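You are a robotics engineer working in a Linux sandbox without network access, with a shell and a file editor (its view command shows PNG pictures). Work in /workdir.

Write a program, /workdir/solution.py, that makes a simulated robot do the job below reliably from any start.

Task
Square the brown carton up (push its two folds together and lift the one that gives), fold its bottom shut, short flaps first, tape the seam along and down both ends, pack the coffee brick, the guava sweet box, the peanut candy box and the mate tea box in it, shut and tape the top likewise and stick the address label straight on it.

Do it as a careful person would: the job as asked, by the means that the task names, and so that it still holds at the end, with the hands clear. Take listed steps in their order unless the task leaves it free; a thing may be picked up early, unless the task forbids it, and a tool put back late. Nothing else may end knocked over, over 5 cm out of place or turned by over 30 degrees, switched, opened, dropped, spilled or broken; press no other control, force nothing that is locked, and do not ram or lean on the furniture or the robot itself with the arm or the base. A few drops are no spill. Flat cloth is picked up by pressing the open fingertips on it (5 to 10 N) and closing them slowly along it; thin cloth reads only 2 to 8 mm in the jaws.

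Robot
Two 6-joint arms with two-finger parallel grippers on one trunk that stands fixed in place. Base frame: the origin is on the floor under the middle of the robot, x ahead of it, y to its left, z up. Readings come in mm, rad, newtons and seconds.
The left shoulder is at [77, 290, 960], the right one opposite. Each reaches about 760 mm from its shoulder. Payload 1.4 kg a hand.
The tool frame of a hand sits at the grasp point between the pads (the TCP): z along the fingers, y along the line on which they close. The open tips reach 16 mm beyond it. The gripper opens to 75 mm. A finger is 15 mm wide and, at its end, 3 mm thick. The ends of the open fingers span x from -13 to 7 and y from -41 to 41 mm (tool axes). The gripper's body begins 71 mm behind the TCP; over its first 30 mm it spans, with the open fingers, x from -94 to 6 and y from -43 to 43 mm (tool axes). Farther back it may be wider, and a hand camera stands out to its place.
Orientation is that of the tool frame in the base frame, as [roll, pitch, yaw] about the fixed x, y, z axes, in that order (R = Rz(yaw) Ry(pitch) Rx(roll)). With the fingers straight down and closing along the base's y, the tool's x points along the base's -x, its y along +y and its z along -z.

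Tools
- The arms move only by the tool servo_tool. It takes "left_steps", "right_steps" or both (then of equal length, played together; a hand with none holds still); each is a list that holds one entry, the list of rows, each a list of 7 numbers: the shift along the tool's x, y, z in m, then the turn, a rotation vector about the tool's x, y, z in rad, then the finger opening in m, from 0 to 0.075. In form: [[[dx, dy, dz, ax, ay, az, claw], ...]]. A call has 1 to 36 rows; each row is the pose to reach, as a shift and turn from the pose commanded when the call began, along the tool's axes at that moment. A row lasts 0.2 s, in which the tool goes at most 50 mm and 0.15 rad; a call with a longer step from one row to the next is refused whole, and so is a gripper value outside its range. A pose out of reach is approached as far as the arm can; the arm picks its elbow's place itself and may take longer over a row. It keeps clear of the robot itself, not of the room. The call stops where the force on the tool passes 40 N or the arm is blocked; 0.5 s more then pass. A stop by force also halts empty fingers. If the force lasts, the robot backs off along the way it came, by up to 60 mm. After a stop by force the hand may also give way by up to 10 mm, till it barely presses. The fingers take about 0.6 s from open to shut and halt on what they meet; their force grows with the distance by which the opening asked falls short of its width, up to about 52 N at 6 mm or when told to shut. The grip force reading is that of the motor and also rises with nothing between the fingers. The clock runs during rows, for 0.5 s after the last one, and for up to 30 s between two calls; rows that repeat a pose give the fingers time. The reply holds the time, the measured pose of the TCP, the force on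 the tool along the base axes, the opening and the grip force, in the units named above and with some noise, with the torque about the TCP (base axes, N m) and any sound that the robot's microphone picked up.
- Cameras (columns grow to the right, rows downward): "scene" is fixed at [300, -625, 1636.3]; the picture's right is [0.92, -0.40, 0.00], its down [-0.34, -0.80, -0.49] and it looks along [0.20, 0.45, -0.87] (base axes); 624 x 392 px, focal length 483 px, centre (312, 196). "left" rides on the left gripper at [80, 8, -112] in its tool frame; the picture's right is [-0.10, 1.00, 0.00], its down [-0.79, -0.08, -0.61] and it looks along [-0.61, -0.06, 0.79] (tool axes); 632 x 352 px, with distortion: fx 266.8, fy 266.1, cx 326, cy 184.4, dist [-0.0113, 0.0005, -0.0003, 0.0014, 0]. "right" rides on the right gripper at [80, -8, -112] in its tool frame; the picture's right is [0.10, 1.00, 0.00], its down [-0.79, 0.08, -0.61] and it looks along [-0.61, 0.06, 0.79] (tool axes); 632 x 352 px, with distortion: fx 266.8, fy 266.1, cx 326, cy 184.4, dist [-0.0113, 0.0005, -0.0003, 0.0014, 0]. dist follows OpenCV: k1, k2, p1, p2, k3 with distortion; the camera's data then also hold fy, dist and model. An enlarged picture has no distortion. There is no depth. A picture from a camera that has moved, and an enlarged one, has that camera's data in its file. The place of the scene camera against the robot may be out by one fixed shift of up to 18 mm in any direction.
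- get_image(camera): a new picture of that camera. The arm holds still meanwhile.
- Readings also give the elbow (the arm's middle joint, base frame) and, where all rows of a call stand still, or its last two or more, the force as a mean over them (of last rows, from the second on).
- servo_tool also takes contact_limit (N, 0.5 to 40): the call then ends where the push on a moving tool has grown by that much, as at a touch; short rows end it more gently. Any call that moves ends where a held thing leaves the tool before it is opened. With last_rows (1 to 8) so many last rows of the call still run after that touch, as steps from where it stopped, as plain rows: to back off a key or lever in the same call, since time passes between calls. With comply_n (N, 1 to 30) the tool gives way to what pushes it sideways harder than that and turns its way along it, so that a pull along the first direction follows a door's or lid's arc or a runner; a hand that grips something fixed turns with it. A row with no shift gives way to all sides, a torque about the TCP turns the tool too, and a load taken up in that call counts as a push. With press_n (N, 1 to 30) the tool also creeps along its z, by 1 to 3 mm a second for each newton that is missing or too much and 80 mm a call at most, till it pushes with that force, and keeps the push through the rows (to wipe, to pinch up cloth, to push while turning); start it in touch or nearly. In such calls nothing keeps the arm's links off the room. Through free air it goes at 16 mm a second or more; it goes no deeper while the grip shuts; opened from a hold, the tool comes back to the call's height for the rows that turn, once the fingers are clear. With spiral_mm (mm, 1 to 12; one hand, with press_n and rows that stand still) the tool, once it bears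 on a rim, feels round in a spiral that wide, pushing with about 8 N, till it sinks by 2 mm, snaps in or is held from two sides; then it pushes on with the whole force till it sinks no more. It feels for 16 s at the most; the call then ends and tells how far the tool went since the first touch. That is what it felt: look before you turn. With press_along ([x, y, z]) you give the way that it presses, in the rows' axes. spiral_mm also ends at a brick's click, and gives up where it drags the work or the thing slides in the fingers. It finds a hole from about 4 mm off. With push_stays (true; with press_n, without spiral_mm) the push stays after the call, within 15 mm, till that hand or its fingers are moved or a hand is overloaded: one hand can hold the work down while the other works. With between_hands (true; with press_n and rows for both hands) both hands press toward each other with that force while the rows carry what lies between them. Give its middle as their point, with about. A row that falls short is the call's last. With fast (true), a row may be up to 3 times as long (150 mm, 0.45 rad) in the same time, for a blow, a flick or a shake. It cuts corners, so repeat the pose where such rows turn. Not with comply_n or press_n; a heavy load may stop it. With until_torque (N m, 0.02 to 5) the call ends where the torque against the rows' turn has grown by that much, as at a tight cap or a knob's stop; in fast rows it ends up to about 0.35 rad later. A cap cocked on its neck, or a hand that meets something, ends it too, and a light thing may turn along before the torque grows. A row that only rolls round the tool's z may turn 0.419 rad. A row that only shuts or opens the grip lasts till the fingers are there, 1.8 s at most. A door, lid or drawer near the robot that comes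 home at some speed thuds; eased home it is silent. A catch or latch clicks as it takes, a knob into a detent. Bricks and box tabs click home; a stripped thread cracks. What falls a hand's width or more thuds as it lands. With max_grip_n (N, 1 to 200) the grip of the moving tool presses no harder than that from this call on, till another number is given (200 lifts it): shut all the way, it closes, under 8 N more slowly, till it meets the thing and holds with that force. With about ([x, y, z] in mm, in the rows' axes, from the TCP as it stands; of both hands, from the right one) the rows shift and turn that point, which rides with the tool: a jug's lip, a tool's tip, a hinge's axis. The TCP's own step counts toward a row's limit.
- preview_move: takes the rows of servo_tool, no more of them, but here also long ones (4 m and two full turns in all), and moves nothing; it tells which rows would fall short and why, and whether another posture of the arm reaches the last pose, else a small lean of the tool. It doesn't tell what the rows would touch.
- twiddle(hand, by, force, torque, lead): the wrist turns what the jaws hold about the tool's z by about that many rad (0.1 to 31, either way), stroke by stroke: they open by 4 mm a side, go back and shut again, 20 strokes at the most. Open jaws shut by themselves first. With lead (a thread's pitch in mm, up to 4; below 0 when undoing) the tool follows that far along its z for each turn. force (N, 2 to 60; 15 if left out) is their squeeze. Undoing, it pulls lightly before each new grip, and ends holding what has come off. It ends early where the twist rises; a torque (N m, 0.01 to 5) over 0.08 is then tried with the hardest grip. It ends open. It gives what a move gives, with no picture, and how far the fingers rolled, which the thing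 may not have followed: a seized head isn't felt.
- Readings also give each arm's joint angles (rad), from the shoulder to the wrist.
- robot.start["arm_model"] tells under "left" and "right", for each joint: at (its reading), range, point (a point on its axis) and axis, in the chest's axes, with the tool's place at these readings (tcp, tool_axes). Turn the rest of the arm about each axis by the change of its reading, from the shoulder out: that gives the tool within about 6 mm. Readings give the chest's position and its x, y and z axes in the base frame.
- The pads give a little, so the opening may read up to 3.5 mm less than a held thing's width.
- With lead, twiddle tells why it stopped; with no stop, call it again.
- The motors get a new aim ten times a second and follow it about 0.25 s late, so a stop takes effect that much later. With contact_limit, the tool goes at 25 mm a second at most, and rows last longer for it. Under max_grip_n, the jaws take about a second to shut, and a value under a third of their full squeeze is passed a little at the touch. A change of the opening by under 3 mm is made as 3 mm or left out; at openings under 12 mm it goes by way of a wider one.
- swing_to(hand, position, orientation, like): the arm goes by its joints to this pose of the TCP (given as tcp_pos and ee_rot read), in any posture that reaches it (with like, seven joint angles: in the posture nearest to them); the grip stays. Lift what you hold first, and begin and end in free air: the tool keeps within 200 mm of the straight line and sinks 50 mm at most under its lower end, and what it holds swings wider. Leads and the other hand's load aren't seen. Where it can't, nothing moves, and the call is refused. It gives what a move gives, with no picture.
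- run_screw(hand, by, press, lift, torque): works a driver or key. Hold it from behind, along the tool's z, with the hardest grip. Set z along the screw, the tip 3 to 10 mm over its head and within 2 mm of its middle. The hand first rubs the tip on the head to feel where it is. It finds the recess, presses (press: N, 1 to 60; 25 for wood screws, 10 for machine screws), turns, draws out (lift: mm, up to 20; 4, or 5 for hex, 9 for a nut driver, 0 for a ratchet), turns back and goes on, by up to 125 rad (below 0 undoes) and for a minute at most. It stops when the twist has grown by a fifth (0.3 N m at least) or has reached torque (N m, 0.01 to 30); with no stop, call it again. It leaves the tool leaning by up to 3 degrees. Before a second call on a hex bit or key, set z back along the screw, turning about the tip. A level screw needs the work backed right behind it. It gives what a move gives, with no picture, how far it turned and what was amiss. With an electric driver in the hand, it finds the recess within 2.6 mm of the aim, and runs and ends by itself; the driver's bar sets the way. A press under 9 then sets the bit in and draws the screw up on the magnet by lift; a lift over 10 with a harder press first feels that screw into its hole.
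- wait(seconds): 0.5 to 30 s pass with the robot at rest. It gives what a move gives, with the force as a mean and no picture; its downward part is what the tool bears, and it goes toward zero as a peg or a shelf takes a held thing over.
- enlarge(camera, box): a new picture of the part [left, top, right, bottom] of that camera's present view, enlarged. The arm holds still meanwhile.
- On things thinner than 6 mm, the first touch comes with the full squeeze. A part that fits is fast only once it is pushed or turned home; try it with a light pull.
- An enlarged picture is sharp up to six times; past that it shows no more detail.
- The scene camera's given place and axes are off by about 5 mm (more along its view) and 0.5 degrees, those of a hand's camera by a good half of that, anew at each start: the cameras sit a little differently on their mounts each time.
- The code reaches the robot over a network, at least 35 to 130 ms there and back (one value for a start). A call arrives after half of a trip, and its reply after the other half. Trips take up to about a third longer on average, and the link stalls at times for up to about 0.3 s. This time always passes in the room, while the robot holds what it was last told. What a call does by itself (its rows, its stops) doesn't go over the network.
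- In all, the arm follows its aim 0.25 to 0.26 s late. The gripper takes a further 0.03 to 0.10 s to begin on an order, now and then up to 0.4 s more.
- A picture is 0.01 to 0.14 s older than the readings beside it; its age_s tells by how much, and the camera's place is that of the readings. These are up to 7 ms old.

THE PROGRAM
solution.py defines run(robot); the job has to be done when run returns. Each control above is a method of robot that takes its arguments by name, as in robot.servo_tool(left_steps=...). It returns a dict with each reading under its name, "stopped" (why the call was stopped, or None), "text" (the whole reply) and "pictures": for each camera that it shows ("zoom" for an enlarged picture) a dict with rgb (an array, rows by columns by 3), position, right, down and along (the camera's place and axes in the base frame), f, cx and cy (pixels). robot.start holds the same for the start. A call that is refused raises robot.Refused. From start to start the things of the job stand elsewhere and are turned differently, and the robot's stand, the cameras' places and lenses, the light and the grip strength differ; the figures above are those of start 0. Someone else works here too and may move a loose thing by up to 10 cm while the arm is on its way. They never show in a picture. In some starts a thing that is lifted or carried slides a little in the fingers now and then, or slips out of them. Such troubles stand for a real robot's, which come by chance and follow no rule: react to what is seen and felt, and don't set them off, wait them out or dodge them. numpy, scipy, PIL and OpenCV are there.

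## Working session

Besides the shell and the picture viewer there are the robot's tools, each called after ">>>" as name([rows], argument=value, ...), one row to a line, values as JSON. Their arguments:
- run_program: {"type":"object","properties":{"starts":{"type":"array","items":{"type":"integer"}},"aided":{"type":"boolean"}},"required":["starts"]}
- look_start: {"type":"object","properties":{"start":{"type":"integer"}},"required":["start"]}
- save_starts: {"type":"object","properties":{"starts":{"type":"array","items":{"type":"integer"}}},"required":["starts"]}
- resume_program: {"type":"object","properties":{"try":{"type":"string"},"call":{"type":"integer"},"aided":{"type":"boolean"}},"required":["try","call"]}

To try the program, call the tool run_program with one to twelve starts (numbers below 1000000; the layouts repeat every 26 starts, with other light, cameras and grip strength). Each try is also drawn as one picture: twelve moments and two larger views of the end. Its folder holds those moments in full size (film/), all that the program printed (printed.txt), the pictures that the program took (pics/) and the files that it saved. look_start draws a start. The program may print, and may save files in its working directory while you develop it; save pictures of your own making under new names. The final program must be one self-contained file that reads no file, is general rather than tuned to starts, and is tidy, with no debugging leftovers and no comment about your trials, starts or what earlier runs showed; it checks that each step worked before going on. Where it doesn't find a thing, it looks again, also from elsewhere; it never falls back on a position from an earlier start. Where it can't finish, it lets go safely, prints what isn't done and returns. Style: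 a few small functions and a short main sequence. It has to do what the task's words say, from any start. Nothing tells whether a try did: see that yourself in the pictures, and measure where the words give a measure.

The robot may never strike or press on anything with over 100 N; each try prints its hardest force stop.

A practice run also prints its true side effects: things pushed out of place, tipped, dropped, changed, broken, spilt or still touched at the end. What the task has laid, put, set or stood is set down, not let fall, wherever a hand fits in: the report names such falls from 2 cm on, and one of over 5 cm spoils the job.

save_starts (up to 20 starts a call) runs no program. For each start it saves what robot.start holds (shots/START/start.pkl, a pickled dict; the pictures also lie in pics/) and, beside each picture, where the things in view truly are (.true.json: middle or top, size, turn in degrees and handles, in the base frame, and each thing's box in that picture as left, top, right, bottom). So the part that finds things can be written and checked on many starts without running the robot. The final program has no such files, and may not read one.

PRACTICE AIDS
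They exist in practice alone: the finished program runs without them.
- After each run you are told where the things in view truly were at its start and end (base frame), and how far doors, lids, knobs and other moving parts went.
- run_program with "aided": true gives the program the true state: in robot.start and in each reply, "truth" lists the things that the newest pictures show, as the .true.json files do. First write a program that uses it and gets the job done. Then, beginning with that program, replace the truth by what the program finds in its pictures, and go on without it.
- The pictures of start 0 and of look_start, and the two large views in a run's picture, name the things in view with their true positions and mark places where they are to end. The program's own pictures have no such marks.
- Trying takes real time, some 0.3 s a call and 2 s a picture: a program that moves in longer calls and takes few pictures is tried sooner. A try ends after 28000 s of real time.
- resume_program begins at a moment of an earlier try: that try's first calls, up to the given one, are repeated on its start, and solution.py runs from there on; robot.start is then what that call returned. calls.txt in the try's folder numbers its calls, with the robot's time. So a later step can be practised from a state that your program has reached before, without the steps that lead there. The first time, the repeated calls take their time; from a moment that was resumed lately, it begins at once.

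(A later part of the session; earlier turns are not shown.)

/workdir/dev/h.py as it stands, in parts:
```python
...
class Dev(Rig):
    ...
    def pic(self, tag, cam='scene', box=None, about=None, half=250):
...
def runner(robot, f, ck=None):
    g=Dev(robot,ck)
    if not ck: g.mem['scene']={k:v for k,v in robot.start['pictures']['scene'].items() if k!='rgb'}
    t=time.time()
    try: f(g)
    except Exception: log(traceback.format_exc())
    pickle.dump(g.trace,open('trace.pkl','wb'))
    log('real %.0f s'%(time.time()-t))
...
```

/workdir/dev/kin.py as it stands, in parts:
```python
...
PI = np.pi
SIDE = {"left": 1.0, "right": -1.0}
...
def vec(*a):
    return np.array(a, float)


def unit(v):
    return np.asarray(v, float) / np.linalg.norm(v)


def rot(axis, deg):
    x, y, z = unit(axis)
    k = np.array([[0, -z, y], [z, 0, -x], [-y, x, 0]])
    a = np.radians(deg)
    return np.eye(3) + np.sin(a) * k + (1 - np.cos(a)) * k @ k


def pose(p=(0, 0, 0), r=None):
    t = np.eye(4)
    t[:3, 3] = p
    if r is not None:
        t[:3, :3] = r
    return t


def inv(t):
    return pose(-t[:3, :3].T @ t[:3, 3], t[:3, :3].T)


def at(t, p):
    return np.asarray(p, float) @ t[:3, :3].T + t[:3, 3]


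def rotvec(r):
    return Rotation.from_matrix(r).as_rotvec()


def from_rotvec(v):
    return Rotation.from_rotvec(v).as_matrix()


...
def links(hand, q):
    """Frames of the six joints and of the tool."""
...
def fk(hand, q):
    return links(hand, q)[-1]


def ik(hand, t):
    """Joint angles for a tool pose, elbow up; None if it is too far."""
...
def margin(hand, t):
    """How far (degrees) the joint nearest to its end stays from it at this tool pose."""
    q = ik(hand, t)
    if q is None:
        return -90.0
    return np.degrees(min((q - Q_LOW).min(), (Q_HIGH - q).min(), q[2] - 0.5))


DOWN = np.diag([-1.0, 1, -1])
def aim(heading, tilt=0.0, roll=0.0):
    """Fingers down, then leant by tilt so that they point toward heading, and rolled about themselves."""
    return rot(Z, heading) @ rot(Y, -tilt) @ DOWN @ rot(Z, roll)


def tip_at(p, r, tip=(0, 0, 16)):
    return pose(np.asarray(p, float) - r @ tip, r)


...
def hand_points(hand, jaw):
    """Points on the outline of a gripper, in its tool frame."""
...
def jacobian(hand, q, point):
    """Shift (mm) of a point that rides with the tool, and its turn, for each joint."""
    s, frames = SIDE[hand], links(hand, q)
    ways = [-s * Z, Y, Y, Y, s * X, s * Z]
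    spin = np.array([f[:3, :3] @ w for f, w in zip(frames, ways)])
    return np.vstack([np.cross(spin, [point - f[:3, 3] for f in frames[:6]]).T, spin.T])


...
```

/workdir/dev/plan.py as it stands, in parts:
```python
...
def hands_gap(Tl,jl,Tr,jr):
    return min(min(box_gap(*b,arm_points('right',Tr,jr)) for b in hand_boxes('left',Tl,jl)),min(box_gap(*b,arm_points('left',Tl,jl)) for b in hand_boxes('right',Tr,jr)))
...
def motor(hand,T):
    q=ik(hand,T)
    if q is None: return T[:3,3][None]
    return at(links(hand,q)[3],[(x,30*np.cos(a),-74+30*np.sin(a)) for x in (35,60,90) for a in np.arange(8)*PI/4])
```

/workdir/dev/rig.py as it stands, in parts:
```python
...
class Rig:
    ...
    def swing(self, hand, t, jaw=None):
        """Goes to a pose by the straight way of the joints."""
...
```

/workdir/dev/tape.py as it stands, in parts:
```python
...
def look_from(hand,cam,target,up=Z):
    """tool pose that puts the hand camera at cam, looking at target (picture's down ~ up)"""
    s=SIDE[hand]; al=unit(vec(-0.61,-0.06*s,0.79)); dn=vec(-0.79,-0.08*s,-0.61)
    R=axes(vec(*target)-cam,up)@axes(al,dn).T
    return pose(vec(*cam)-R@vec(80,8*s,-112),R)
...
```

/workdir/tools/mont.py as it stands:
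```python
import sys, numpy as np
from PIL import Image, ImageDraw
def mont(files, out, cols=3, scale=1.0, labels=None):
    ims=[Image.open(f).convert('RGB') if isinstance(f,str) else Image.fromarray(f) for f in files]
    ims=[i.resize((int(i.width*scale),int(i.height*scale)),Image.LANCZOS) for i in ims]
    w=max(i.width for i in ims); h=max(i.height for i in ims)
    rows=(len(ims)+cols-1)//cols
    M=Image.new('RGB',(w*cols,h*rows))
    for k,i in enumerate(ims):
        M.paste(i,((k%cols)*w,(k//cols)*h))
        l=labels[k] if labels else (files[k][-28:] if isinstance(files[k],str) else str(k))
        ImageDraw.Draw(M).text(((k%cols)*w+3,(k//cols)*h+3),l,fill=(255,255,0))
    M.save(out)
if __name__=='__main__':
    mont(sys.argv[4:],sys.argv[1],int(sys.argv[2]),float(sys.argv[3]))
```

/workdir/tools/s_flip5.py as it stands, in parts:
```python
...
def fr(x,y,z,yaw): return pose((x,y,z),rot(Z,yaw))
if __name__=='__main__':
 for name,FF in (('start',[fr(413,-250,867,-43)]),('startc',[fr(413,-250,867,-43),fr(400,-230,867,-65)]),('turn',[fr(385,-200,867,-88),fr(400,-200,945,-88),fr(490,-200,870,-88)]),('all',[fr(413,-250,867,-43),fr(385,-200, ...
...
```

View /workdir/view/m.png

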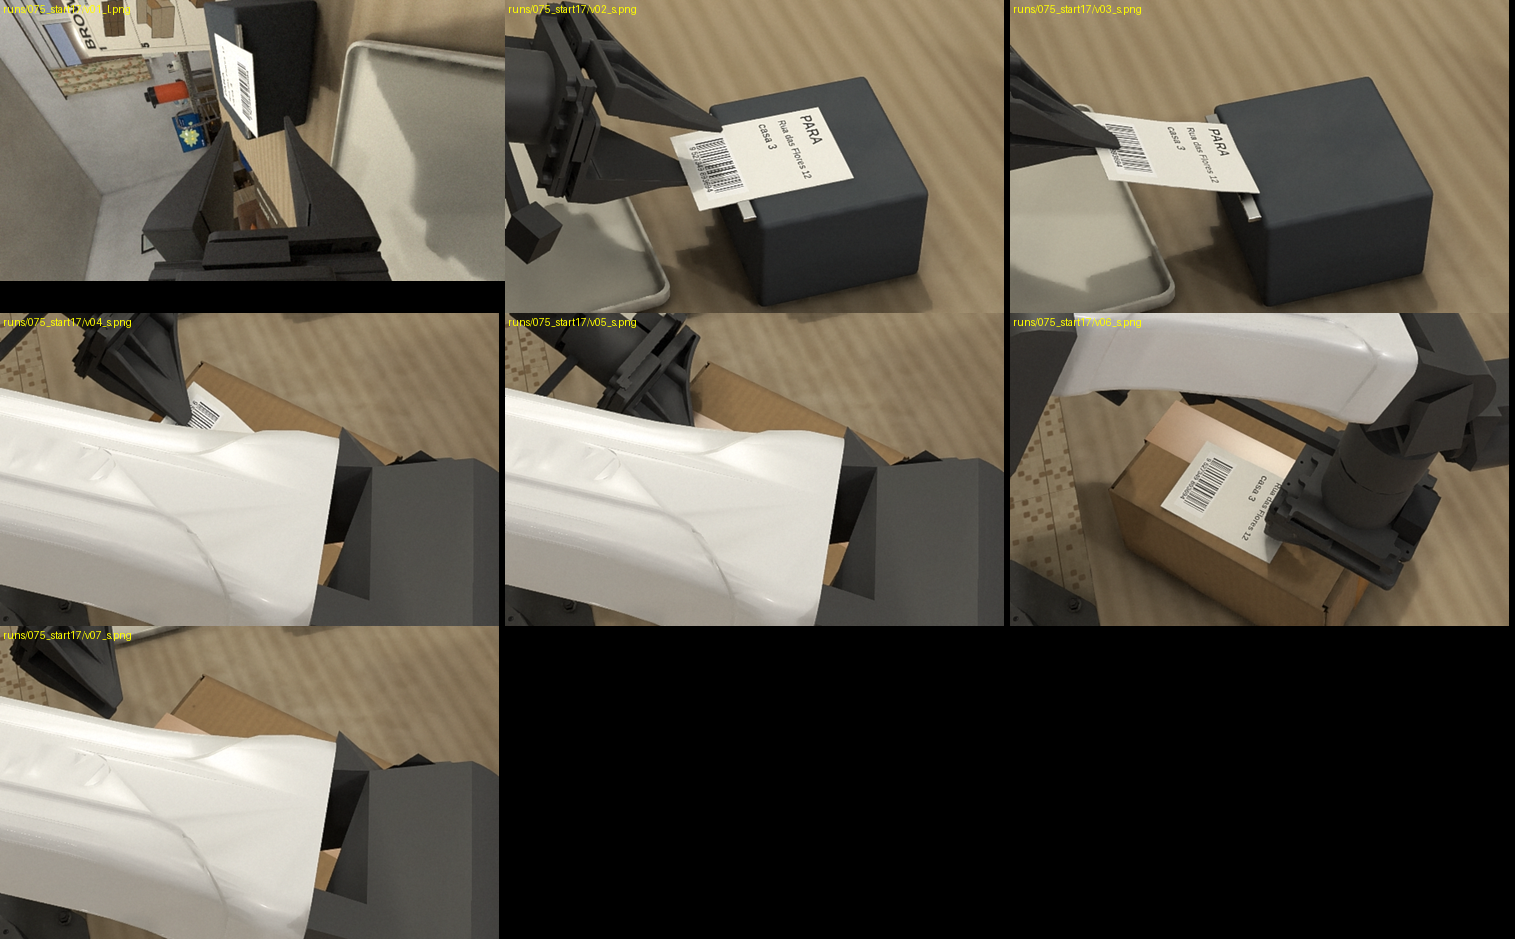

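```bash
cd /workdir
python3 -c "
import cv2,scipy,numpy; print(cv2.__version__,scipy.__version__,numpy.__version__,hasattr(cv2,'SIFT_create'))
import pickle; d=pickle.load(open('/workdir/shots/17/start.pkl','rb')); print({k:(v if k!='rgb' else v.shape) for k,v in d['pictures']['left'].items()}); print(d.keys()); print(d['arm_model']['left'])"
cat > solution.py <<'E'
import sys; sys.path.insert(0,'/workdir/dev')
from tape import *
import h as H
def clear(h,T,low=850):
    P=np.vstack([at(T,hand_points(h,75)),motor(h,T)]); return P[:,2].min()>low and P[:,0].max()<650 and P[:,0].min()>150 and np.abs(P[:,1]).max()<560
def postures(h,T0,n,rng,other):
    out=[]; q0=ik(h,T0)
    while len(out)<n:
        cam=vec(rng.uniform(230,560),SIDE[h]*rng.uniform(-200,450),rng.uniform(900,1120)); tg=vec(rng.uniform(400,720),rng.uniform(-330,180),760)
        if np.linalg.norm(cam-tg)>520: continue
        d=unit(tg-cam); T=look_from(h,cam,tg,rot(d,rng.uniform(0,360))@Z)
        if margin(h,T)<6: continue
        q=ik(h,T); W=[fk(h,q0+s*(q-q0)) for s in np.linspace(0,1,12)]
        if np.abs(q-q0).max()>1.6 or not all(clear(h,w) for w in W[1:]): continue
        if min(hands_gap(*((w,75,other,75) if h=='left' else (other,75,w,75))) for w in W[1::2])<30: continue
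        out.append(T); q0=q
    return out
def main(g):
    rng=np.random.default_rng(1); park={h:tip_at((200,SIDE[h]*490,930),aim(SIDE[h]*50,0)) for h in SIDE}
    for h in SIDE: g.swing(h,park[h])
    g.pic('s')
    for b in ((0,0),(1,0),(0,1),(1,1)): g.pic('s',box=[b[0]*312,b[1]*196,b[0]*312+312,b[1]*196+196])
    for h,o in (('left','right'),('right','left')):
        T0=tip_at((340,SIDE[h]*250,950),DOWN); g.swing(h,T0); L=postures(h,T0,30,rng,park[o])
        for i,T in enumerate(L+L[-2:-6:-1]):
            g.swing(h,T); g.pic(h,h)
        g.swing(h,pose(Z*0)@L[-5]); 
        if h=='left': g.swing(h,T0); g.swing(h,park[h])
def run(robot): runner(robot,main)
E
python3 tools/dry.py 17; python3 tools/dry.py 12
```

```text
4.12.0 1.16.1 2.3.5 True
{'position': array([ 276.7,  178.2, 1068.1]), 'right': array([ 0.1054,  0.9944, -0.0088]), 'down': array([ 0.7827, -0.0775,  0.6175]), 'along': array([ 0.6134, -0.072 , -0.7865]), 'f': 266.8, 'cx': 326.0, 'cy': 184.4, 'fy': 266.1, 'dist': array([-0.0113,  0.0005, -0.0003,  0.0014,  0.    ]), 'model': 'radial', 'age_s': 0.106, 'rgb': (352, 632, 3)}
dict_keys(['stopped', 'text', 'time_s', 'left_tcp_pos', 'left_ee_rot', 'left_wrist_force', 'left_moment', 'left_grip_width', 'left_grip_force', 'left_joint angles', 'left_elbow', 'right_tcp_pos', 'right_ee_rot', 'right_wrist_force', 'right_moment', 'right_grip_width', 'right_grip_force', 'right_joint angles', 'right_elbow', 'chest position', 'chest axes', 'pictures', 'arm_model'])
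{'at': [0.36617, 0.35709, 0.00017, 1.4933, 1.28264, 1.56277, 0.35779], 'range': [[-2.58309, 3.01942], [-1.53589, 2.05949], [0.0, 0.0], [0.03491, 3.05433], [-1.53589, 1.53589], [0.03491, 3.10669], [-2.05949, 2.05949]], 'point': [[60.0, 300.0, -40.9], [78.7, 292.8, 0.0], [78.7, 292.8, 0.0], [164.8, 259.8, 247.3], [400.2, 169.6, 237.4], [437.6, 155.2, 163.7], [400.9, 169.0, 128.1]], 'axis': [[0.0, 0.0, -1.0], [0.358, 0.9337, 0.0], [0.0, 0.0, 0.0], [0.358, 0.9337, 0.0], [0.358, 0.9337, 0.0], [0.9337, -0.358, 0.0084], [-0.005, 0.0105, 0.9999]], 'slides': [False, False, False, False, False, False, False], 'tcp': [357.6, 168.0, -3.1], 'tool_axes': [[-1.0, 0.0084, -0.0051], [0.0084, 0.9999, -0.0105], [0.005, -0.0105, -0.9999]]}

dry ok, sim time 186

dry ok, sim time 185
```

>>> run_program(starts=[17,12], aided=true)

```text
start 17: the program ran to its end; ended at 217 s after 149 calls; force stops 0; side effects: none; picture: runs/076_start17/film.png
truly, at the start (base frame, mm): brown carton middle [487.0, -77.0, 742.0], turned -91.0 degrees; coffee brick middle [372.0, 210.0, 764.0], turned -85.0 degrees; brown carton inside top [442.0, -76.0, 818.0], turned -91.0 degrees; guava sweet box middle [378.0, 110.0, 761.0], turned -90.0 degrees; peanut candy box middle [458.0, 214.0, 763.0], turned -88.0 degrees; mate tea box middle [464.0, 115.0, 764.0], turned -84.0 degrees; address label middle [576.0, 105.0, 815.0], turned -91.0 degrees; pantry tray middle [418.0, 162.0, 746.0], turned -87.0 degrees; brown carton left bottom flap middle [403.0, -50.0, 748.0], turned to 0.0 degrees (shut 90.0, open 0.0); brown carton front bottom flap middle [398.0, -75.0, 742.0], turned to 0.0 degrees (shut 90.0, open 0.0); label feeder middle [609.0, 105.0, 777.0], turned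 -91.0 degrees; brown carton left wall middle [487.0, -52.0, 748.0], turned to 2.0 degrees (shut 90.0, open 0.0); brown carton back bottom flap middle [395.0, -225.0, 751.0], turned to 0.0 degrees (shut 90.0, open 0.0); brown carton right bottom flap middle [398.0, -250.0, 744.0], turned to -0.0 degrees (shut 90.0, open 0.0); brown carton left top flap middle [572.0, -54.0, 748.0], turned to 0.0 degrees (shut 90.0, open 0.0); brown carton back wall middle [484.0, -227.0, 751.0], turned to 178.0 degrees (shut 90.0, open 0.0)
truly, at the end (base frame, mm): brown carton middle [487.0, -77.0, 742.0], turned -91.0 degrees; coffee brick middle [372.0, 210.0, 764.0], turned -85.0 degrees; brown carton inside top [442.0, -76.0, 818.0], turned -91.0 degrees; guava sweet box middle [378.0, 110.0, 761.0], turned -90.0 degrees; peanut candy box middle [458.0, 214.0, 763.0], turned -88.0 degrees; mate tea box middle [464.0, 115.0, 764.0], turned -84.0 degrees; address label middle [576.0, 105.0, 815.0], turned -91.0 degrees; red tape gun middle [484.0, -448.0, 769.0], turned -2.0 degrees; brown carton right wall middle [483.0, -252.0, 744.0], turned to 2.0 degrees (shut 90.0, open 0.0); brown carton back wall middle [484.0, -227.0, 751.0], turned to 178.0 degrees (shut 90.0, open 0.0); brown carton right bottom flap middle [398.0, -250.0, 744.0], turned to -0.0 degrees (shut 90.0, open 0.0); brown carton right top flap middle [568.0, -254.0, 744.0], turned to -0.0 degrees (shut 90.0, open 0.0); brown carton back bottom flap middle [395.0, -225.0, 751.0], turned to 0.0 degrees (shut 90.0, open 0.0); brown carton back top flap middle [572.0, -229.0, 751.0], turned to 0.0 degrees (shut 90.0, open 0.0); brown carton front bottom flap middle [398.0, -75.0, 742.0], turned to 0.0 degrees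 (shut 90.0, open 0.0); brown carton front top flap middle [576.0, -79.0, 742.0], turned to 0.0 degrees (shut 90.0, open 0.0)
truly, parts that move: brown carton left bottom flap turns from 90 (shut) to 0 (open) degrees: 0 at the start, 0 to 0 on the way, 0 at the end; brown carton front bottom flap turns from 90 (shut) to 0 (open) degrees: 0 at the start, 0 to 0 on the way, 0 at the end; brown carton left wall turns from 90 (shut) to 0 (open) degrees: 2 at the start, 2 to 2 on the way, 2 at the end; brown carton back bottom flap turns from 90 (shut) to 0 (open) degrees: 0 at the start, 0 to 0 on the way, 0 at the end; brown carton right bottom flap turns from 90 (shut) to 0 (open) degrees: -0 at the start, -0 to -0 on the way, -0 at the end; brown carton left top flap turns from 90 (shut) to 0 (open) degrees: 0 at the start, 0 to 0 on the way, 0 at the end; brown carton back wall turns from 90 (shut) to 0 (open) degrees: 178 at the start, 178 to 178 on the way, 178 at the end; brown carton right wall turns from 90 (shut) to 0 (open) degrees: 2 at the start, 2 to 2 on the way, 2 at the end

start 12: the program ran to its end; ended at 204 s after 149 calls; force stops 0; side effects: none; picture: runs/076_start12/film.png
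truly, at the start (base frame, mm): brown carton middle [474.0, -240.0, 742.0], turned -76.0 degrees; coffee brick middle [414.0, 108.0, 764.0], turned -88.0 degrees; brown carton inside top [430.0, -251.0, 818.0], turned -76.0 degrees; guava sweet box middle [414.0, 8.0, 761.0], turned -93.0 degrees; peanut candy box middle [500.0, 108.0, 763.0], turned -91.0 degrees; mate tea box middle [500.0, 8.0, 764.0], turned -87.0 degrees; address label middle [608.0, 33.0, 815.0], turned -85.0 degrees; brown carton left bottom flap middle [385.0, -237.0, 748.0], turned to 0.0 degrees (shut 90.0, open 0.0); brown carton front bottom flap middle [387.0, -262.0, 742.0], turned to 0.0 degrees (shut 90.0, open 0.0); brown carton left wall middle [467.0, -216.0, 748.0], turned to 2.0 degrees (shut 90.0, open 0.0); brown carton back bottom flap middle [424.0, -407.0, 751.0], turned to 0.0 degrees (shut 90.0, open 0.0); brown carton left top flap middle [550.0, -195.0, 748.0], turned to 0.0 degrees (shut 90.0, open 0.0); brown carton back wall middle [510.0, -386.0, 751.0], turned to 178.0 degrees (shut 90.0, open 0.0); brown carton front top flap middle [560.0, -218.0, 742.0], turned to 0.0 degrees (shut 90.0, open 0.0); brown carton back top flap middle [597.0, -364.0, 751.0], turned to 0.0 degrees (shut 90.0, open 0.0); pantry tray middle [457.0, 58.0, 746.0], turned -90.0 degrees
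truly, at the end (base frame, mm): brown carton middle [474.0, -240.0, 742.0], turned -76.0 degrees; coffee brick middle [414.0, 108.0, 764.0], turned -88.0 degrees; brown carton inside top [430.0, -251.0, 818.0], turned -76.0 degrees; guava sweet box middle [414.0, 8.0, 761.0], turned -93.0 degrees; peanut candy box middle [500.0, 108.0, 763.0], turned -91.0 degrees; mate tea box middle [500.0, 8.0, 764.0], turned -87.0 degrees; address label middle [608.0, 33.0, 815.0], turned -85.0 degrees; brown carton back wall middle [510.0, -386.0, 751.0], turned to 178.0 degrees (shut 90.0, open 0.0); brown carton back bottom flap middle [424.0, -407.0, 751.0], turned to 0.0 degrees (shut 90.0, open 0.0); brown carton back top flap middle [597.0, -364.0, 751.0], turned to 0.0 degrees (shut 90.0, open 0.0); brown carton left wall middle [467.0, -216.0, 748.0], turned to 2.0 degrees (shut 90.0, open 0.0); brown carton front bottom flap middle [387.0, -262.0, 742.0], turned to 0.0 degrees (shut 90.0, open 0.0); brown carton left bottom flap middle [385.0, -237.0, 748.0], turned to 0.0 degrees (shut 90.0, open 0.0); brown carton front top flap middle [560.0, -218.0, 742.0], turned to 0.0 degrees (shut 90.0, open 0.0); brown carton left top flap middle [550.0, -195.0, 748.0], turned to 0.0 degrees (shut 90.0, open 0.0); red tape gun middle [513.0, -586.0, 769.0], turned 2.0 degrees
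truly, parts that move: brown carton left bottom flap turns from 90 (shut) to 0 (open) degrees: 0 at the start, 0 to 0 on the way, 0 at the end; brown carton front bottom flap turns from 90 (shut) to 0 (open) degrees: 0 at the start, 0 to 0 on the way, 0 at the end; brown carton left wall turns from 90 (shut) to 0 (open) degrees: 2 at the start, 2 to 2 on the way, 2 at the end; brown carton back bottom flap turns from 90 (shut) to 0 (open) degrees: 0 at the start, 0 to 0 on the way, 0 at the end; brown carton left top flap turns from 90 (shut) to 0 (open) degrees: 0 at the start, 0 to 0 on the way, 0 at the end; brown carton back wall turns from 90 (shut) to 0 (open) degrees: 178 at the start, 178 to 178 on the way, 178 at the end; brown carton front top flap turns from 90 (shut) to 0 (open) degrees: 0 at the start, 0 to 0 on the way, 0 at the end; brown carton back top flap turns from 90 (shut) to 0 (open) degrees: 0 at the start, 0 to 0 on the way, 0 at the end
```

```bash
cd /workdir; for d in runs/076* runs/077*; do echo $d; cat $d/log.txt; ls -l --time-style=full-iso $d/v01_s.png $d/trace.pkl | cut -c30-; done; python3 tools/mont.py view/m.png 5 0.5 $(ls runs/076*/v*.png | sed -n '1p;6~3p' | head -20)
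```

```text
runs/076_start12
real 197 s
80 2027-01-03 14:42:56.580195743 +0000 runs/076_start12/trace.pkl
26 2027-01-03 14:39:43.636428660 +0000 runs/076_start12/v01_s.png
runs/076_start17
real 211 s
80 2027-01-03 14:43:10.792438563 +0000 runs/076_start17/trace.pkl
52 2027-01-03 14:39:44.992428725 +0000 runs/076_start17/v01_s.png
runs/077*cat: 'runs/077*/log.txt': No such file or directory
ls: cannot access 'runs/077*/v01_s.png': No such file or directory
ls: cannot access 'runs/077*/trace.pkl': No such file or directory
```

View /workdir/view/m.png

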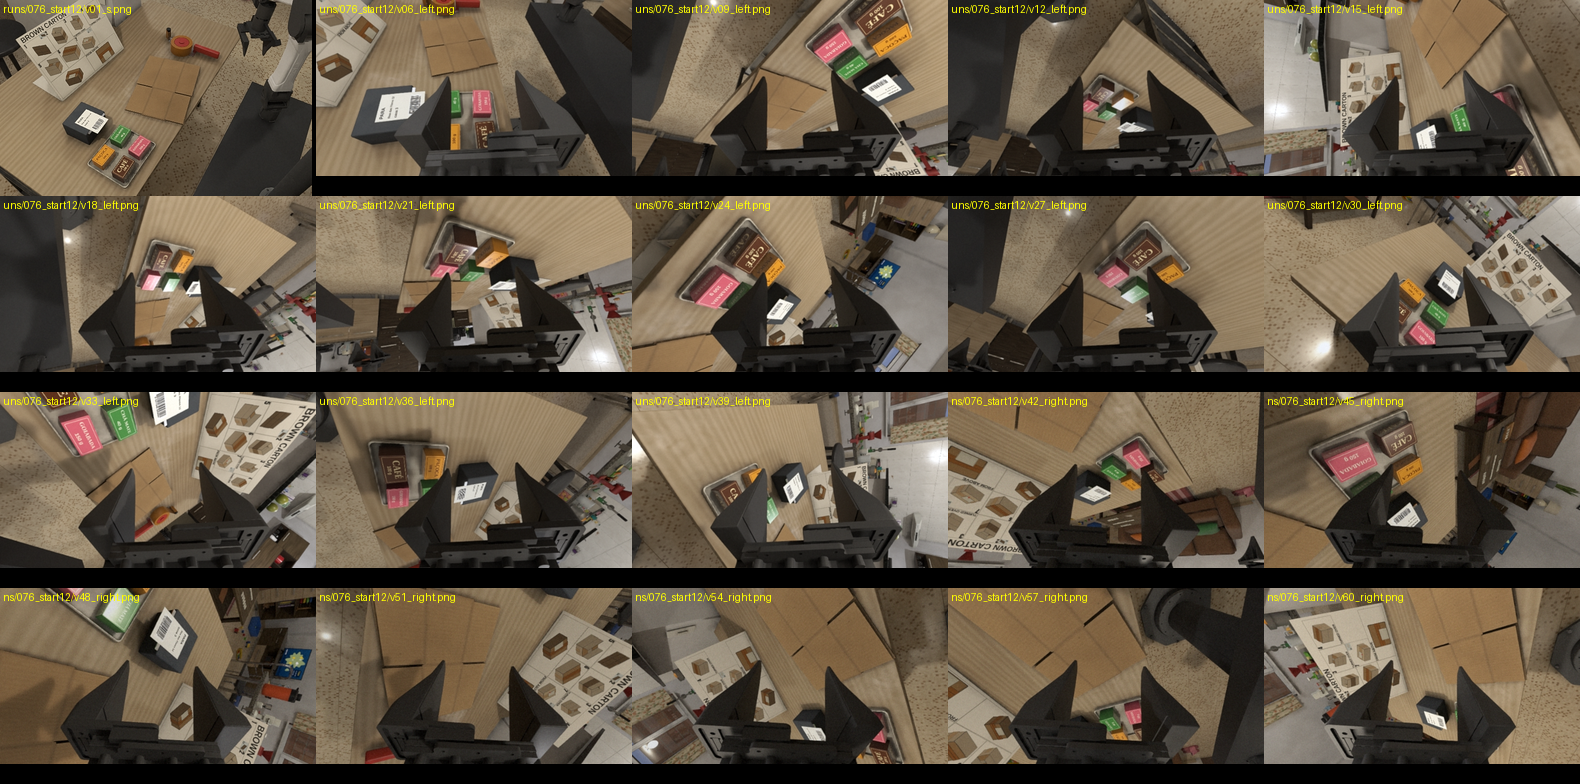

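```bash
mkdir -p /workdir/cal && cd /workdir && cat > tools/ba.py <<'E'
"""free-pose bundle adjustment of a run's v*.pkl pictures (study)"""
import sys,glob,pickle,cv2,time; sys.path.insert(0,'/workdir/dev')
from kin import *
import scipy.sparse as sp
from scipy.sparse.csgraph import connected_components
np.set_printoptions(precision=2,suppress=True,linewidth=170)
def cam(p): return pose(p['position'],np.column_stack([p['right'],p['down'],p['along']]))
def rays(p,uv):
    Km=np.array([[p['f'],0,p['cx']],[0,p.get('fy',p['f']),p['cy']],[0,0,1]])
    return cv2.undistortPoints(np.float64(uv).reshape(-1,1,2)+0.5,Km,np.array(p.get('dist',np.zeros(5)))).reshape(-1,2)
def grip_mask(P):
    s=np.array([cv2.cvtColor(p['rgb'],cv2.COLOR_RGB2GRAY) for p in P]); m=(np.percentile(s,85,axis=0)<95).astype(np.uint8)
    return cv2.dilate(m,np.ones((13,13)))
def feats(p,mask=None):
    g=cv2.cvtColor(p['rgb'],cv2.COLOR_RGB2GRAY); k,d=cv2.SIFT_create(contrastThreshold=0.02,enable_precise_upscale=True).detectAndCompute(g,None if mask is None else 1-mask)
    d=np.sqrt(d/d.sum(1,keepdims=True)); return rays(p,[x.pt for x in k]),d
def h3(x): r=np.c_[x,np.ones(len(x))]; return r/np.linalg.norm(r,axis=1,keepdims=True)
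def match(A,B,Ta,Tb,tol):
    a,b=h3(A[0])@Ta[:3,:3].T,h3(B[0])@Tb[:3,:3].T; t=Tb[:3,3]-Ta[:3,3]
    S=A[1]@B[1].T
    if tol<0.05 and np.linalg.norm(t)>15:
        n=np.cross(unit(t),a); n/=np.linalg.norm(n,axis=1,keepdims=True); S=np.where(np.abs(n@b.T)<tol*4,S,0)
    o=np.argsort(-S,axis=1)[:,:2]; i=np.arange(len(S)); d=np.sqrt(np.maximum(2-2*S[i[:,None],o],0)); j=o[:,0]
    ok=(d[:,0]<0.8*d[:,1])&(S.argmax(0)[j]==i)&(d[:,0]<0.55); i,j=i[ok],j[ok]
    n=np.cross(t,a[i]); e=np.abs((n*b[j]).sum(1))/np.linalg.norm(n,axis=1); ok=e<tol; i,j=i[ok],j[ok]
    if tol>0.05:
        if len(i)<12: return i[:0],j[:0]
        E,m=cv2.findEssentialMat(A[0][i],B[0][j],np.eye(3),cv2.USAC_MAGSAC,0.999,0.004)
        if m is None or m.sum()<12: return i[:0],j[:0]
        i,j=i[m.ravel()>0],j[m.ravel()>0]
    return i,j
def tracks(F,T,tol):
    off=np.cumsum([0]+[len(f[0]) for f in F]); I=[];J=[]
    for a in range(len(F)):
        for b in range(a):
            if T[a][:3,2]@T[b][:3,2]<0.2: continue
            i,j=match(F[a],F[b],T[a],T[b],tol); I+=list(i+off[a]); J+=list(j+off[b])
    n,lab=connected_components(sp.coo_matrix((np.ones(len(I)),(I,J)),shape=(off[-1],)*2),directed=False)
    c=np.repeat(np.arange(len(F)),np.diff(off)); xy=np.vstack([f[0] for f in F])
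    cnt=np.bincount(lab); uq=np.bincount(np.unique(lab*1000+c)//1000); ok=((cnt>=3)&(uq>=cnt*0.9))[lab]
    return c[ok],np.unique(lab[ok],return_inverse=True)[1],xy[ok]
def triang(T,c,l,xy,w=None):
    d=np.einsum('nij,nj->ni',T[c,:3,:3],h3(xy)); M=np.eye(3)-d[:,:,None]*d[:,None]
    if w is not None: M=M*w[:,None,None]
    A=np.zeros((l.max()+1,3,3)); b=np.zeros((l.max()+1,3)); np.add.at(A,l,M+1e-5*np.eye(3)); np.add.at(b,l,np.einsum('nij,nj->ni',M,T[c,:3,3])+1e-5*(T[c,:3,3]+d*1000))
    return np.linalg.solve(A,b[...,None])[...,0]
def hat(v): z=0*v[:,0]; return np.stack([z,-v[:,2],v[:,1],v[:,2],z,-v[:,0],-v[:,1],v[:,0],z],1).reshape(-1,3,3)
def solve(T,T0,c,l,xy,scales):
    T=T.copy(); P=triang(T,c,l,xy); n=len(T); u=h3(xy)
    for sc in scales:
        q=np.einsum('nji,nj->ni',T[c,:3,:3],P[l]-T[c,:3,3]); r=np.linalg.norm(q,axis=1); d=q/r[:,None]; e=d-u; en=np.linalg.norm(e,axis=1)
        w=1/(1+(en/sc)**2)/0.002**2; D=(np.eye(3)-d[:,:,None]*d[:,None])/r[:,None,None]
        Jp=D@T[c,:3,:3].transpose(0,2,1); Jc=np.concatenate([-D,D@hat(q)],2)
        V=np.zeros((len(P),3,3)); np.add.at(V,l,w[:,None,None]*Jp.transpose(0,2,1)@Jp); V+=np.eye(3)*(1e-6+1e-5*np.trace(V,axis1=1,axis2=2)[:,None,None])
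        gp=np.zeros((len(P),3)); np.add.at(gp,l,w[:,None]*np.einsum('nji,nj->ni',Jp,e))
        U=np.zeros((n,6,6)); np.add.at(U,c,w[:,None,None]*Jc.transpose(0,2,1)@Jc); gc=np.zeros((n,6)); np.add.at(gc,c,w[:,None]*np.einsum('nji,nj->ni',Jc,e))
        pr=np.array([1/15**2]*3+[1/0.07**2]*3); U+=np.diag(pr)
        for k in range(n): E=inv(T0[k])@T[k]; gc[k]+=pr*np.r_[E[:3,:3].T@E[:3,3],rotvec(E[:3,:3])]
        Wb=w[:,None,None]*Jc.transpose(0,2,1)@Jp
        W=sp.coo_matrix((Wb.ravel(),(np.broadcast_to(c[:,None,None]*6+np.arange(6)[:,None],Wb.shape).ravel(),np.broadcast_to(l[:,None,None]*3+np.arange(3),Wb.shape).ravel())),shape=(6*n,3*len(P))).tocsr()
        Vi=sp.bsr_matrix((np.linalg.inv(V),np.arange(len(P)),np.arange(len(P)+1))); WV=W@Vi
        H=sp.block_diag(list(U)).toarray()-(WV@W.T).toarray(); dc=-np.linalg.solve(H,gc.ravel()-WV@gp.ravel())
        P-=(Vi@(gp.ravel()+W.T@dc)).reshape(-1,3)
        for k,x in enumerate(dc.reshape(-1,6)): T[k]=T[k]@pose(x[:3],from_rotvec(x[3:]))
    print('obs',len(c),'pts',len(P),'median err px %.2f'%(np.median(en)*267),'inl %.2f'%(en<0.005).mean(),'min per cam',np.sort(np.bincount(c[en<0.005],minlength=n))[:6])
    return T,P,en,np.sqrt(np.diag(np.linalg.inv(H))).reshape(-1,6)
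def load(run):
    P=[pickle.load(open(f,'rb')) for f in sorted(glob.glob(f'/workdir/runs/{run}/v*.pkl'))]; return P
if __name__=='__main__':
    run=sys.argv[1]; P=load(run); M={h:grip_mask([p for p in P if p['cam']==h]) for h in SIDE}; M['scene']=None
    cv2.imwrite('/workdir/cal/mask.png',np.hstack([M['left'],M['right']])*255)
    F=[feats(p,M[p['cam']]) for p in P]; T0=np.array([cam(p) for p in P]); t=time.time()
    c,l,xy=tracks(F,T0,0.15); T,X3,en,sd=solve(T0,T0,c,l,xy,[.1,.1,.05,.03,.02,.01,.01,.005,.005,.003,.003,.003])
    for i in range(2):
        c,l,xy=tracks(F,T,0.006-0.002*i); T,X3,en,sd=solve(T,T0,c,l,xy,[.01,.005,.003,.002,.002,.002,.002,.002])
    print(time.time()-t); pickle.dump(dict(T=T,T0=T0,X=X3,c=c,l=l,xy=xy,en=en,sd=sd,F=F),open(f'/workdir/cal/{run}.pkl','wb'))
E
(OMP_NUM_THREADS=1 python3 tools/ba.py 076_start17 & OMP_NUM_THREADS=1 python3 tools/ba.py 076_start12; wait)
```

```text
obs 15768 pts 3082 median err px 0.22 inl 0.86 min per cam [17 25 39 41 58 59]
obs 15104 pts 3121 median err px 0.25 inl 0.75 min per cam [13 30 35 48 49 50]
obs 15559 pts 3195 median err px 0.25 inl 0.76 min per cam [22 27 47 51 56 59]
52.71658778190613
obs 23953 pts 4364 median err px 0.23 inl 0.84 min per cam [ 12  99 107 107 123 125]
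obs 19785 pts 3821 median err px 0.27 inl 0.72 min per cam [18 67 70 84 95 96]
obs 19656 pts 3787 median err px 0.26 inl 0.74 min per cam [ 23  72  77  90 100 103]
97.4176914691925/workdir/tools/ba.py:25: RuntimeWarning: invalid value encountered in divide
  n=np.cross(t,a[i]); e=np.abs((n*b[j]).sum(1))/np.linalg.norm(n,axis=1); ok=e<tol; i,j=i[ok],j[ok]
/workdir/tools/ba.py:25: RuntimeWarning: invalid value encountered in divide
  n=np.cross(t,a[i]); e=np.abs((n*b[j]).sum(1))/np.linalg.norm(n,axis=1); ok=e<tol; i,j=i[ok],j[ok]
```

```bash
cd /workdir && cat > tools/jm.py <<'E'
import sys; sys.path.insert(0,'/workdir/tools')
from ba import *
from scipy.optimize import least_squares
def mount(h):
    s=SIDE[h]; al=unit(vec(-0.61,-0.06*s,0.79)); dn=vec(-0.79,-0.08*s,-0.61); y=unit(dn-al*(dn@al)); return pose((80,8*s,-112),np.column_stack([np.cross(y,al),y,al]))
def tool(p,h): return pose(p['now'][h+'_tcp_pos'],Rotation.from_euler('xyz',p['now'][h+'_ee_rot']).as_matrix())
def grav(h,q):
    F=links(h,q); t=np.zeros(6)
    for k,m,p in ((1,1.3,(0,0,132)),(2,1.0,(122,0,50)),(3,0.45,(20,0,-55)),(4,0.4,(0,0,-20)),(6,0.75,(-30,0,-95))):
        J=jacobian(h,q,at(F[k],p)); t[:k+1]+=(J[2]*-9.81*m/1000)[:k+1]
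    return t
def data(run):
    P=load(run); B=pickle.load(open(f'/workdir/cal/{run}.pkl','rb')); D=[]; last={}
    for i,p in enumerate(P):
        h=p['cam']
        if h=='scene': continue
        q=np.delete(np.array(p['now'][h+'_joint angles']),2); dq=q-last.get(h,q); last[h]=q
        if (B['en'][B['c']==i]<0.004).sum()<45: continue
        D.append(dict(h=h,q=q,dq=dq,T=B['T'][i],T0=B['T0'][i],tool=tool(p,h),g=grav(h,q),qc=ik(h,p['cmd'][h]),i=i))
    return P,B,D
def six(x): return pose(x[:3],from_rotvec(np.radians(x[3:6])))
def fit(D,terms,show=True):
    Bs=[np.array([t(d) for t in terms]) for d in D]; n=len(terms)*6+6
    def pred(x,d,b):
        y=x[7:].reshape(2,-1)[int(d['h']=='right')]; dq=np.radians((y[6:].reshape(-1,6)*b).sum(0))
        return fk(d['h'],d['q']+dq)@inv(fk(d['h'],d['q']))@d['T0']@six(y[:6])
    def meas(x,T): T=pose((450,0,900))@six(x)@pose((-450,0,-900))@T; T[:3,3]=vec(450,0,900)+(T[:3,3]-vec(450,0,900))*(1+x[6]/100); return T
    def res(x,raw=False):
        R=[]
        for d,b in zip(D,Bs):
            E=inv(pred(x,d,b))@meas(x,d['T']); R.append(np.r_[E[:3,3],np.degrees(rotvec(E[:3,:3]))])
        R=np.array(R)
        if raw: return R
        y=x[7:].reshape(2,-1)
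        return np.r_[(R*[1,1,1,4,4,4]).ravel(),(y[:,:6]/[3,3,3,.3,.3,.3]).ravel(),y[:,6:].ravel()/3]
    r=least_squares(res,np.zeros(7+2*n),loss='soft_l1',f_scale=1.5,max_nfev=12); x=r.x; R=res(x,True)
    print('rms',np.sqrt((R**2).mean(0)),'med',np.median(np.abs(R),0),'gauge',x[:7])
    if show: print(np.hstack([x[7:7+n].reshape(-1,6),x[7+n:].reshape(-1,6)]))
    return x,R,[meas(x,d['T']) for d in D]
if __name__=='__main__':
    P,B,D=data(sys.argv[1]); print(len(D))
    E=np.array([np.r_[(e:=inv(fk(d['h'],d['q']))@d['tool'])[:3,3],np.degrees(rotvec(e[:3,:3]))] for d in D]); print('fk vs reading',np.abs(E).max(0))
    E=np.array([np.r_[(e:=inv(d['tool']@mount(d['h']))@d['T0'])[:3,3],np.degrees(rotvec(e[:3,:3]))] for d in D]); print('mount',E[0],E[-1],E[:20].std(0))
    one=lambda d:np.ones(6); g=lambda d:d['g']; sg=lambda d:np.tanh(d['g']/0.05); mv=lambda d:np.tanh(d['dq']/0.03); q=lambda d:d['q']-vec(.3,.4,1.4,0,1.57,0)
    for name,t in (('const',[one]),('+g',[one,g]),('+g+sg',[one,g,sg]),('+g+sg+mv+q',[one,g,sg,mv,q])):
        print(name); fit(D,t)
E
(OMP_NUM_THREADS=1 python3 tools/jm.py 076_start17 >cal/a.txt & OMP_NUM_THREADS=1 python3 tools/jm.py 076_start12 > cal/b.txt; wait); cat cal/a.txt cal/b.txt
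```

```text
68
fk vs reading [0.65 0.85 0.71 0.16 0.14 0.18]
mount [-0.07  0.01 -1.37  0.55  0.09 -0.52] [-1.26 -0.   -0.43  0.31 -0.05  0.08] [1.49 0.39 0.72 0.28 0.37 0.61]
const
rms [1.54 1.39 1.1  0.3  0.35 0.46] med [0.99 0.84 0.67 0.16 0.23 0.31] gauge [-2.85  3.42 -4.28  0.43 -0.15 -0.14 -0.52]
[[ 1.45  0.19  5.66 -0.33  0.23  0.07  1.44  3.06  2.7  -0.03 -0.15 -0.04]
 [-0.3  -0.61  1.14 -0.65  0.99  5.02  0.3   0.12  0.07 -0.4   0.12  6.93]]
+g
rms [1.43 1.28 1.08 0.26 0.29 0.34] med [0.93 0.75 0.64 0.18 0.19 0.26] gauge [-3.84  3.1  -5.81  0.4   0.2  -0.2  -0.5 ]
[[ 1.95 -0.08  5.77 -0.07  0.21  0.17  1.34  2.7   2.59  0.22 -0.11 -0.  ]
 [-0.28 -0.97  1.24 -0.92  0.75  5.1   0.31 -0.27  0.48 -0.57  0.11  6.99]
 [ 0.    0.04 -0.03  0.87  1.08  1.95  0.    0.04 -0.06  0.62  1.2   1.93]]
+g+sg
rms [1.43 1.29 1.05 0.25 0.3  0.34] med [0.9  0.77 0.66 0.17 0.19 0.26] gauge [-3.84  3.09 -5.77  0.41  0.19 -0.2  -0.5 ]
[[ 1.89 -0.1   5.89 -0.08  0.25  0.16  1.33  2.7   2.55  0.21 -0.1  -0.  ]
 [-0.27 -0.5   0.67 -0.89  0.74  5.06  0.3  -0.13  0.28 -0.59  0.1   6.99]
 [-0.    0.05 -0.05  0.91  0.6   1.64  0.    0.04 -0.08  0.54  1.21  1.22]
 [-0.   -0.5   0.67  0.    0.18  0.04 -0.   -0.13  0.28  0.08 -0.01  0.06]]
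+g+sg+mv+q
rms [0.9  0.99 0.86 0.17 0.22 0.17] med [0.43 0.56 0.61 0.11 0.15 0.1 ] gauge [-6.06  3.61 -5.78  0.48  0.4  -0.17 -1.39]
[[ 2.11  1.35  7.31 -0.18 -0.05  0.35  1.53  3.73  3.51  0.12  0.    0.07]
 [-0.11 -0.29  1.12 -0.14  0.85  5.45  0.59 -0.36  0.63  0.59  0.08  7.21]
 [-0.   -0.05 -0.03  0.31 -0.07  0.16  0.    0.08 -0.08 -0.28  0.26  1.46]
 [ 0.   -0.29  1.12  0.03  0.08 -0.07  0.   -0.36  0.63  0.1  -0.05 -0.11]
 [-0.07 -0.12 -0.02 -0.31 -0.26 -0.34 -0.06 -0.02  0.01 -0.15 -0.31 -0.23]
 [-0.1  -0.14 -1.22 -0.66 -0.39 -0.12 -0.16 -1.1  -1.04 -1.11 -0.29 -0.14]]
68
fk vs reading [0.65 0.98 0.56 0.12 0.17 0.14]
mount [-0.56 -0.24 -0.73  0.28  0.24 -0.52] [-0.81 -0.08  0.    0.29 -0.09  0.13] [0.85 0.23 0.41 0.18 0.24 0.33]
const
rms [1.96 1.9  1.87 0.41 0.43 0.65] med [1.14 0.83 1.01 0.26 0.24 0.49] gauge [ 4.57 -9.01  3.98 -0.03 -1.67 -1.23 -0.07]
[[-2.61  3.62 -5.72 -0.04 -0.2  -0.1   1.87  2.15 -4.6   0.08 -0.13 -0.11]
 [ 1.3  -0.53  0.32 -4.81  1.47  2.34 -1.34 -0.47  0.67 -2.65 -0.53  2.52]]
+g
rms [1.74 1.65 1.61 0.38 0.38 0.55] med [1.12 0.88 0.85 0.21 0.22 0.41] gauge [ 3.67 -8.68  1.9  -0.02 -1.27 -1.25  0.02]
[[-2.51  3.05 -5.3   0.23 -0.08 -0.03  1.77  1.7  -4.96  0.34 -0.08 -0.07]
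 [ 1.21 -1.35  0.49 -4.96  1.15  2.11 -1.29 -0.58  1.22 -2.91 -0.58  2.61]
 [ 0.    0.09 -0.04  0.97  1.38  4.86 -0.    0.03 -0.1   0.74  1.29  2.34]]
+g+sg
rms [1.73 1.64 1.61 0.38 0.39 0.55] med [1.1  0.89 0.9  0.25 0.2  0.39] gauge [ 3.66 -8.79  2.08 -0.02 -1.28 -1.26  0.01]
[[-2.47  3.02 -5.22  0.26 -0.05 -0.01  1.77  1.71 -5.    0.34 -0.08 -0.07]
 [ 1.22 -0.69  0.18 -4.89  1.13  2.1  -1.3  -0.31  0.66 -2.92 -0.58  2.6 ]
 [ 0.    0.09 -0.02  1.16  0.85  2.44 -0.    0.03 -0.12  0.72  1.16  0.48]
 [-0.   -0.69  0.18 -0.18  0.21  0.21 -0.   -0.31  0.66  0.04  0.05  0.16]]
+g+sg+mv+q
rms [1.15 1.41 1.42 0.27 0.24 0.3 ] med [0.69 0.56 0.64 0.23 0.15 0.2 ] gauge [ 1.11 -9.94  3.06  0.03 -1.08 -1.33 -0.94]
[[-2.95  4.72 -3.94  0.15 -0.19 -0.1   1.99  2.8  -4.28  0.23  0.   -0.01]
 [ 1.66 -0.27 -0.33 -2.69  1.31  2.32 -1.16  0.11  0.5  -1.6  -0.6   2.75]
 [-0.   -0.04  0.3  -0.96 -0.45 -0.42  0.   -0.1   0.08 -0.2   0.49  3.05]
 [ 0.   -0.27 -0.33  0.1   0.03  0.02  0.    0.11  0.5   0.06  0.02 -0.19]
 [-0.08 -0.03  0.02 -0.35 -0.4  -0.52 -0.05 -0.02  0.01 -0.3  -0.38 -0.36]
 [-0.34  0.1  -1.16 -1.72 -0.81 -0.14 -0.05  0.27 -1.01 -1.06 -0.07 -0.17]]
```

```bash
cd /workdir
cat > tools/s_survey.py <<'E'
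import sys; sys.path.insert(0,'/workdir/tools')
from jm import *
from plan import *
import itertools
L=[]
for run in ('076_start17','076_start12'):
    B=pickle.load(open(f'/workdir/cal/{run}.pkl','rb')); good=np.bincount(B['l'][B['en']<0.003],minlength=len(B['X']))>=4
    Xs=B['X']; near=(Xs[:,0]>300)&(Xs[:,0]<1000)&(abs(Xs[:,1]+100)<550)&(Xs[:,2]>730)&(Xs[:,2]<1050); L.append(Xs[good&near]); print(good.sum(),(good&near).sum())
M=cv2.imread('/workdir/cal/mask.png',0)
def seen(h,T):
    out=[]
    for Xs in L:
        q=at(inv(T@mount(h)),Xs); q=q[q[:,2]>50]; u=(q[:,:2]/q[:,2:]*267+[326,184]).astype(int); u=u[(u[:,0]>=0)&(u[:,0]<632)&(u[:,1]>=0)&(u[:,1]<352)]
        out.append((M[u[:,1],u[:,0]+632*(h=='right')]==0).sum()/len(Xs))
    return min(out)
def P6(h,w): s=SIDE[h]; return pose((w[0],s*w[1],w[2]),aim(s*w[3],w[4],s*w[5]))
def clear(h,T,low=860):
    P=np.vstack([at(T,hand_points(h,75)),motor(h,T)]); return P[:,2].min()>low and P[:,0].max()<640 and P[:,0].min()>150 and np.abs(P[:,1]).max()<520
def jac(h,T,C):
    q=ik(h,T); J=jacobian(h,q,C[:3,3]); return np.vstack([C[:3,:3].T@J[:3]*PI/180,C[:3,:3].T@J[3:]])
def info(h,T):
    C=T@mount(h); A=np.zeros((6,31)); k=12*(h=='right'); A[:,k:k+6]=jac(h,T,C); A[:,k+6:k+12]=np.eye(6); R=C[:3,:3].T; p=C[:3,3]-vec(450,0,800)
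    A[:3,24:27]=R; A[:3,27:30]=R@-hat(p[None])[0]*PI/180; A[3:,27:30]=R; A[:3,30]=R@p/100
    A/=np.array([1.2]*3+[.25]*3)[:,None]; return A.T@A
work=[]
for h in SIDE:
    for w in ((430,-100,850,-60,50,0),(430,-120,900,-80,75,-90),(400,100,780,0,0,90),(530,100,820,0,68,-90)) if h=='left' else ((430,-300,850,80,40,0),(470,-500,770,180,-15,0),(420,-200,790,0,10,90),(400,100,790,80,20,0)):
        T=pose(w[:3],aim(*w[3:])); q=ik(h,T)
        if q is None: continue
        A=np.zeros((3,31)); k=12*(h=='right'); A[:,k:k+6]=jacobian(h,q,T[:3,3])[:3]*PI/180; A[:,24:27]=np.eye(3); A[:,27:30]=-hat((T[:3,3]-vec(450,0,800))[None])[0]*PI/180; A[:,30]=(T[:3,3]-vec(450,0,800))/100; work.append(A)
Zg=np.zeros((1,31)); Zg[0,26]=1; Zg[0,30]=-.6; work=np.vstack(work+[Zg*2])
H0=np.diag(1/np.array(([1.2,1,1,3,1.5,4,3,3,5,.3,.3,.3])*2+[100]*7)**2)
C=[]
for w in itertools.product((230,310,390,470),(-120,-20,80,180,280,380),(900,970,1040,1110),(-75,-50,-25,0,25),(-15,0,20,40,60),(-90,-45,0,45,90)):
    T={h:P6(h,w) for h in SIDE}
    if margin('left',T['left'])<8 or not clear('left',T['left']): continue
    s=min(seen(h,T[h]) for h in SIDE)
    if s>0.5: C.append((w,s,sum(info(h,T[h]) for h in SIDE)))
print(len(C)); Hs=np.array([c[2] for c in C])
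def cost(H): return np.sqrt(np.einsum('ij,njk,ik->n',work,np.linalg.inv(H),work)/len(work))
for n in (6,8,10):
    S=[]
    for it in range(3*n):
        if len(S)==n: S.pop(0)
        c=cost(H0+Hs[S].sum(0)+Hs); c[S]=99; S.append(int(c.argmin()))
    print(n,c.min(),[(C[i][0],round(C[i][1],2)) for i in S])
E
python3 tools/s_survey.py | sed 's/np.float64//g'
```

```text
1130 466
1423 460
506
6 1.0259024927865936 [((390, -20, 900, 0, 60, 45), (0.52)), ((310, 80, 1110, 0, 40, 90), (0.51)), ((390, -20, 1040, -25, 20, -90), (0.51)), ((310, 280, 970, -75, 60, -90), (0.64)), ((390, 380, 900, 0, 60, 45), (0.7)), ((310, 280, 900, -75, 60, 0), (0.57))]
8 0.8891787120966504 [((310, 380, 900, -25, 60, 0), (0.89)), ((310, 80, 1110, 0, 40, 90), (0.51)), ((390, -20, 1040, -25, 20, -90), (0.51)), ((310, 280, 970, -75, 60, -90), (0.64)), ((390, 180, 900, 25, 60, 45), (0.51)), ((310, 280, 900, -75, 60, 0), (0.57)), ((470, -120, 1110, -25, 60, -90), (0.54)), ((390, 80, 900, -25, 60, 45), (0.61))]
10 0.7751266377919978 [((470, 380, 900, -25, 60, 45), (0.53)), ((310, 380, 1110, 0, 40, 90), (0.52)), ((390, -120, 1110, -50, 40, -90), (0.51)), ((390, 380, 970, -75, 20, -90), (0.52)), ((470, -20, 900, 25, 60, -45), (0.54)), ((310, 280, 900, -75, 60, 0), (0.57)), ((310, -20, 1110, 0, 40, -45), (0.51)), ((390, 80, 900, -25, 60, 45), (0.61)), ((310, 280, 970, -75, 60, -90), (0.64)), ((310, -20, 900, 25, 40, 90), (0.52))]
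```

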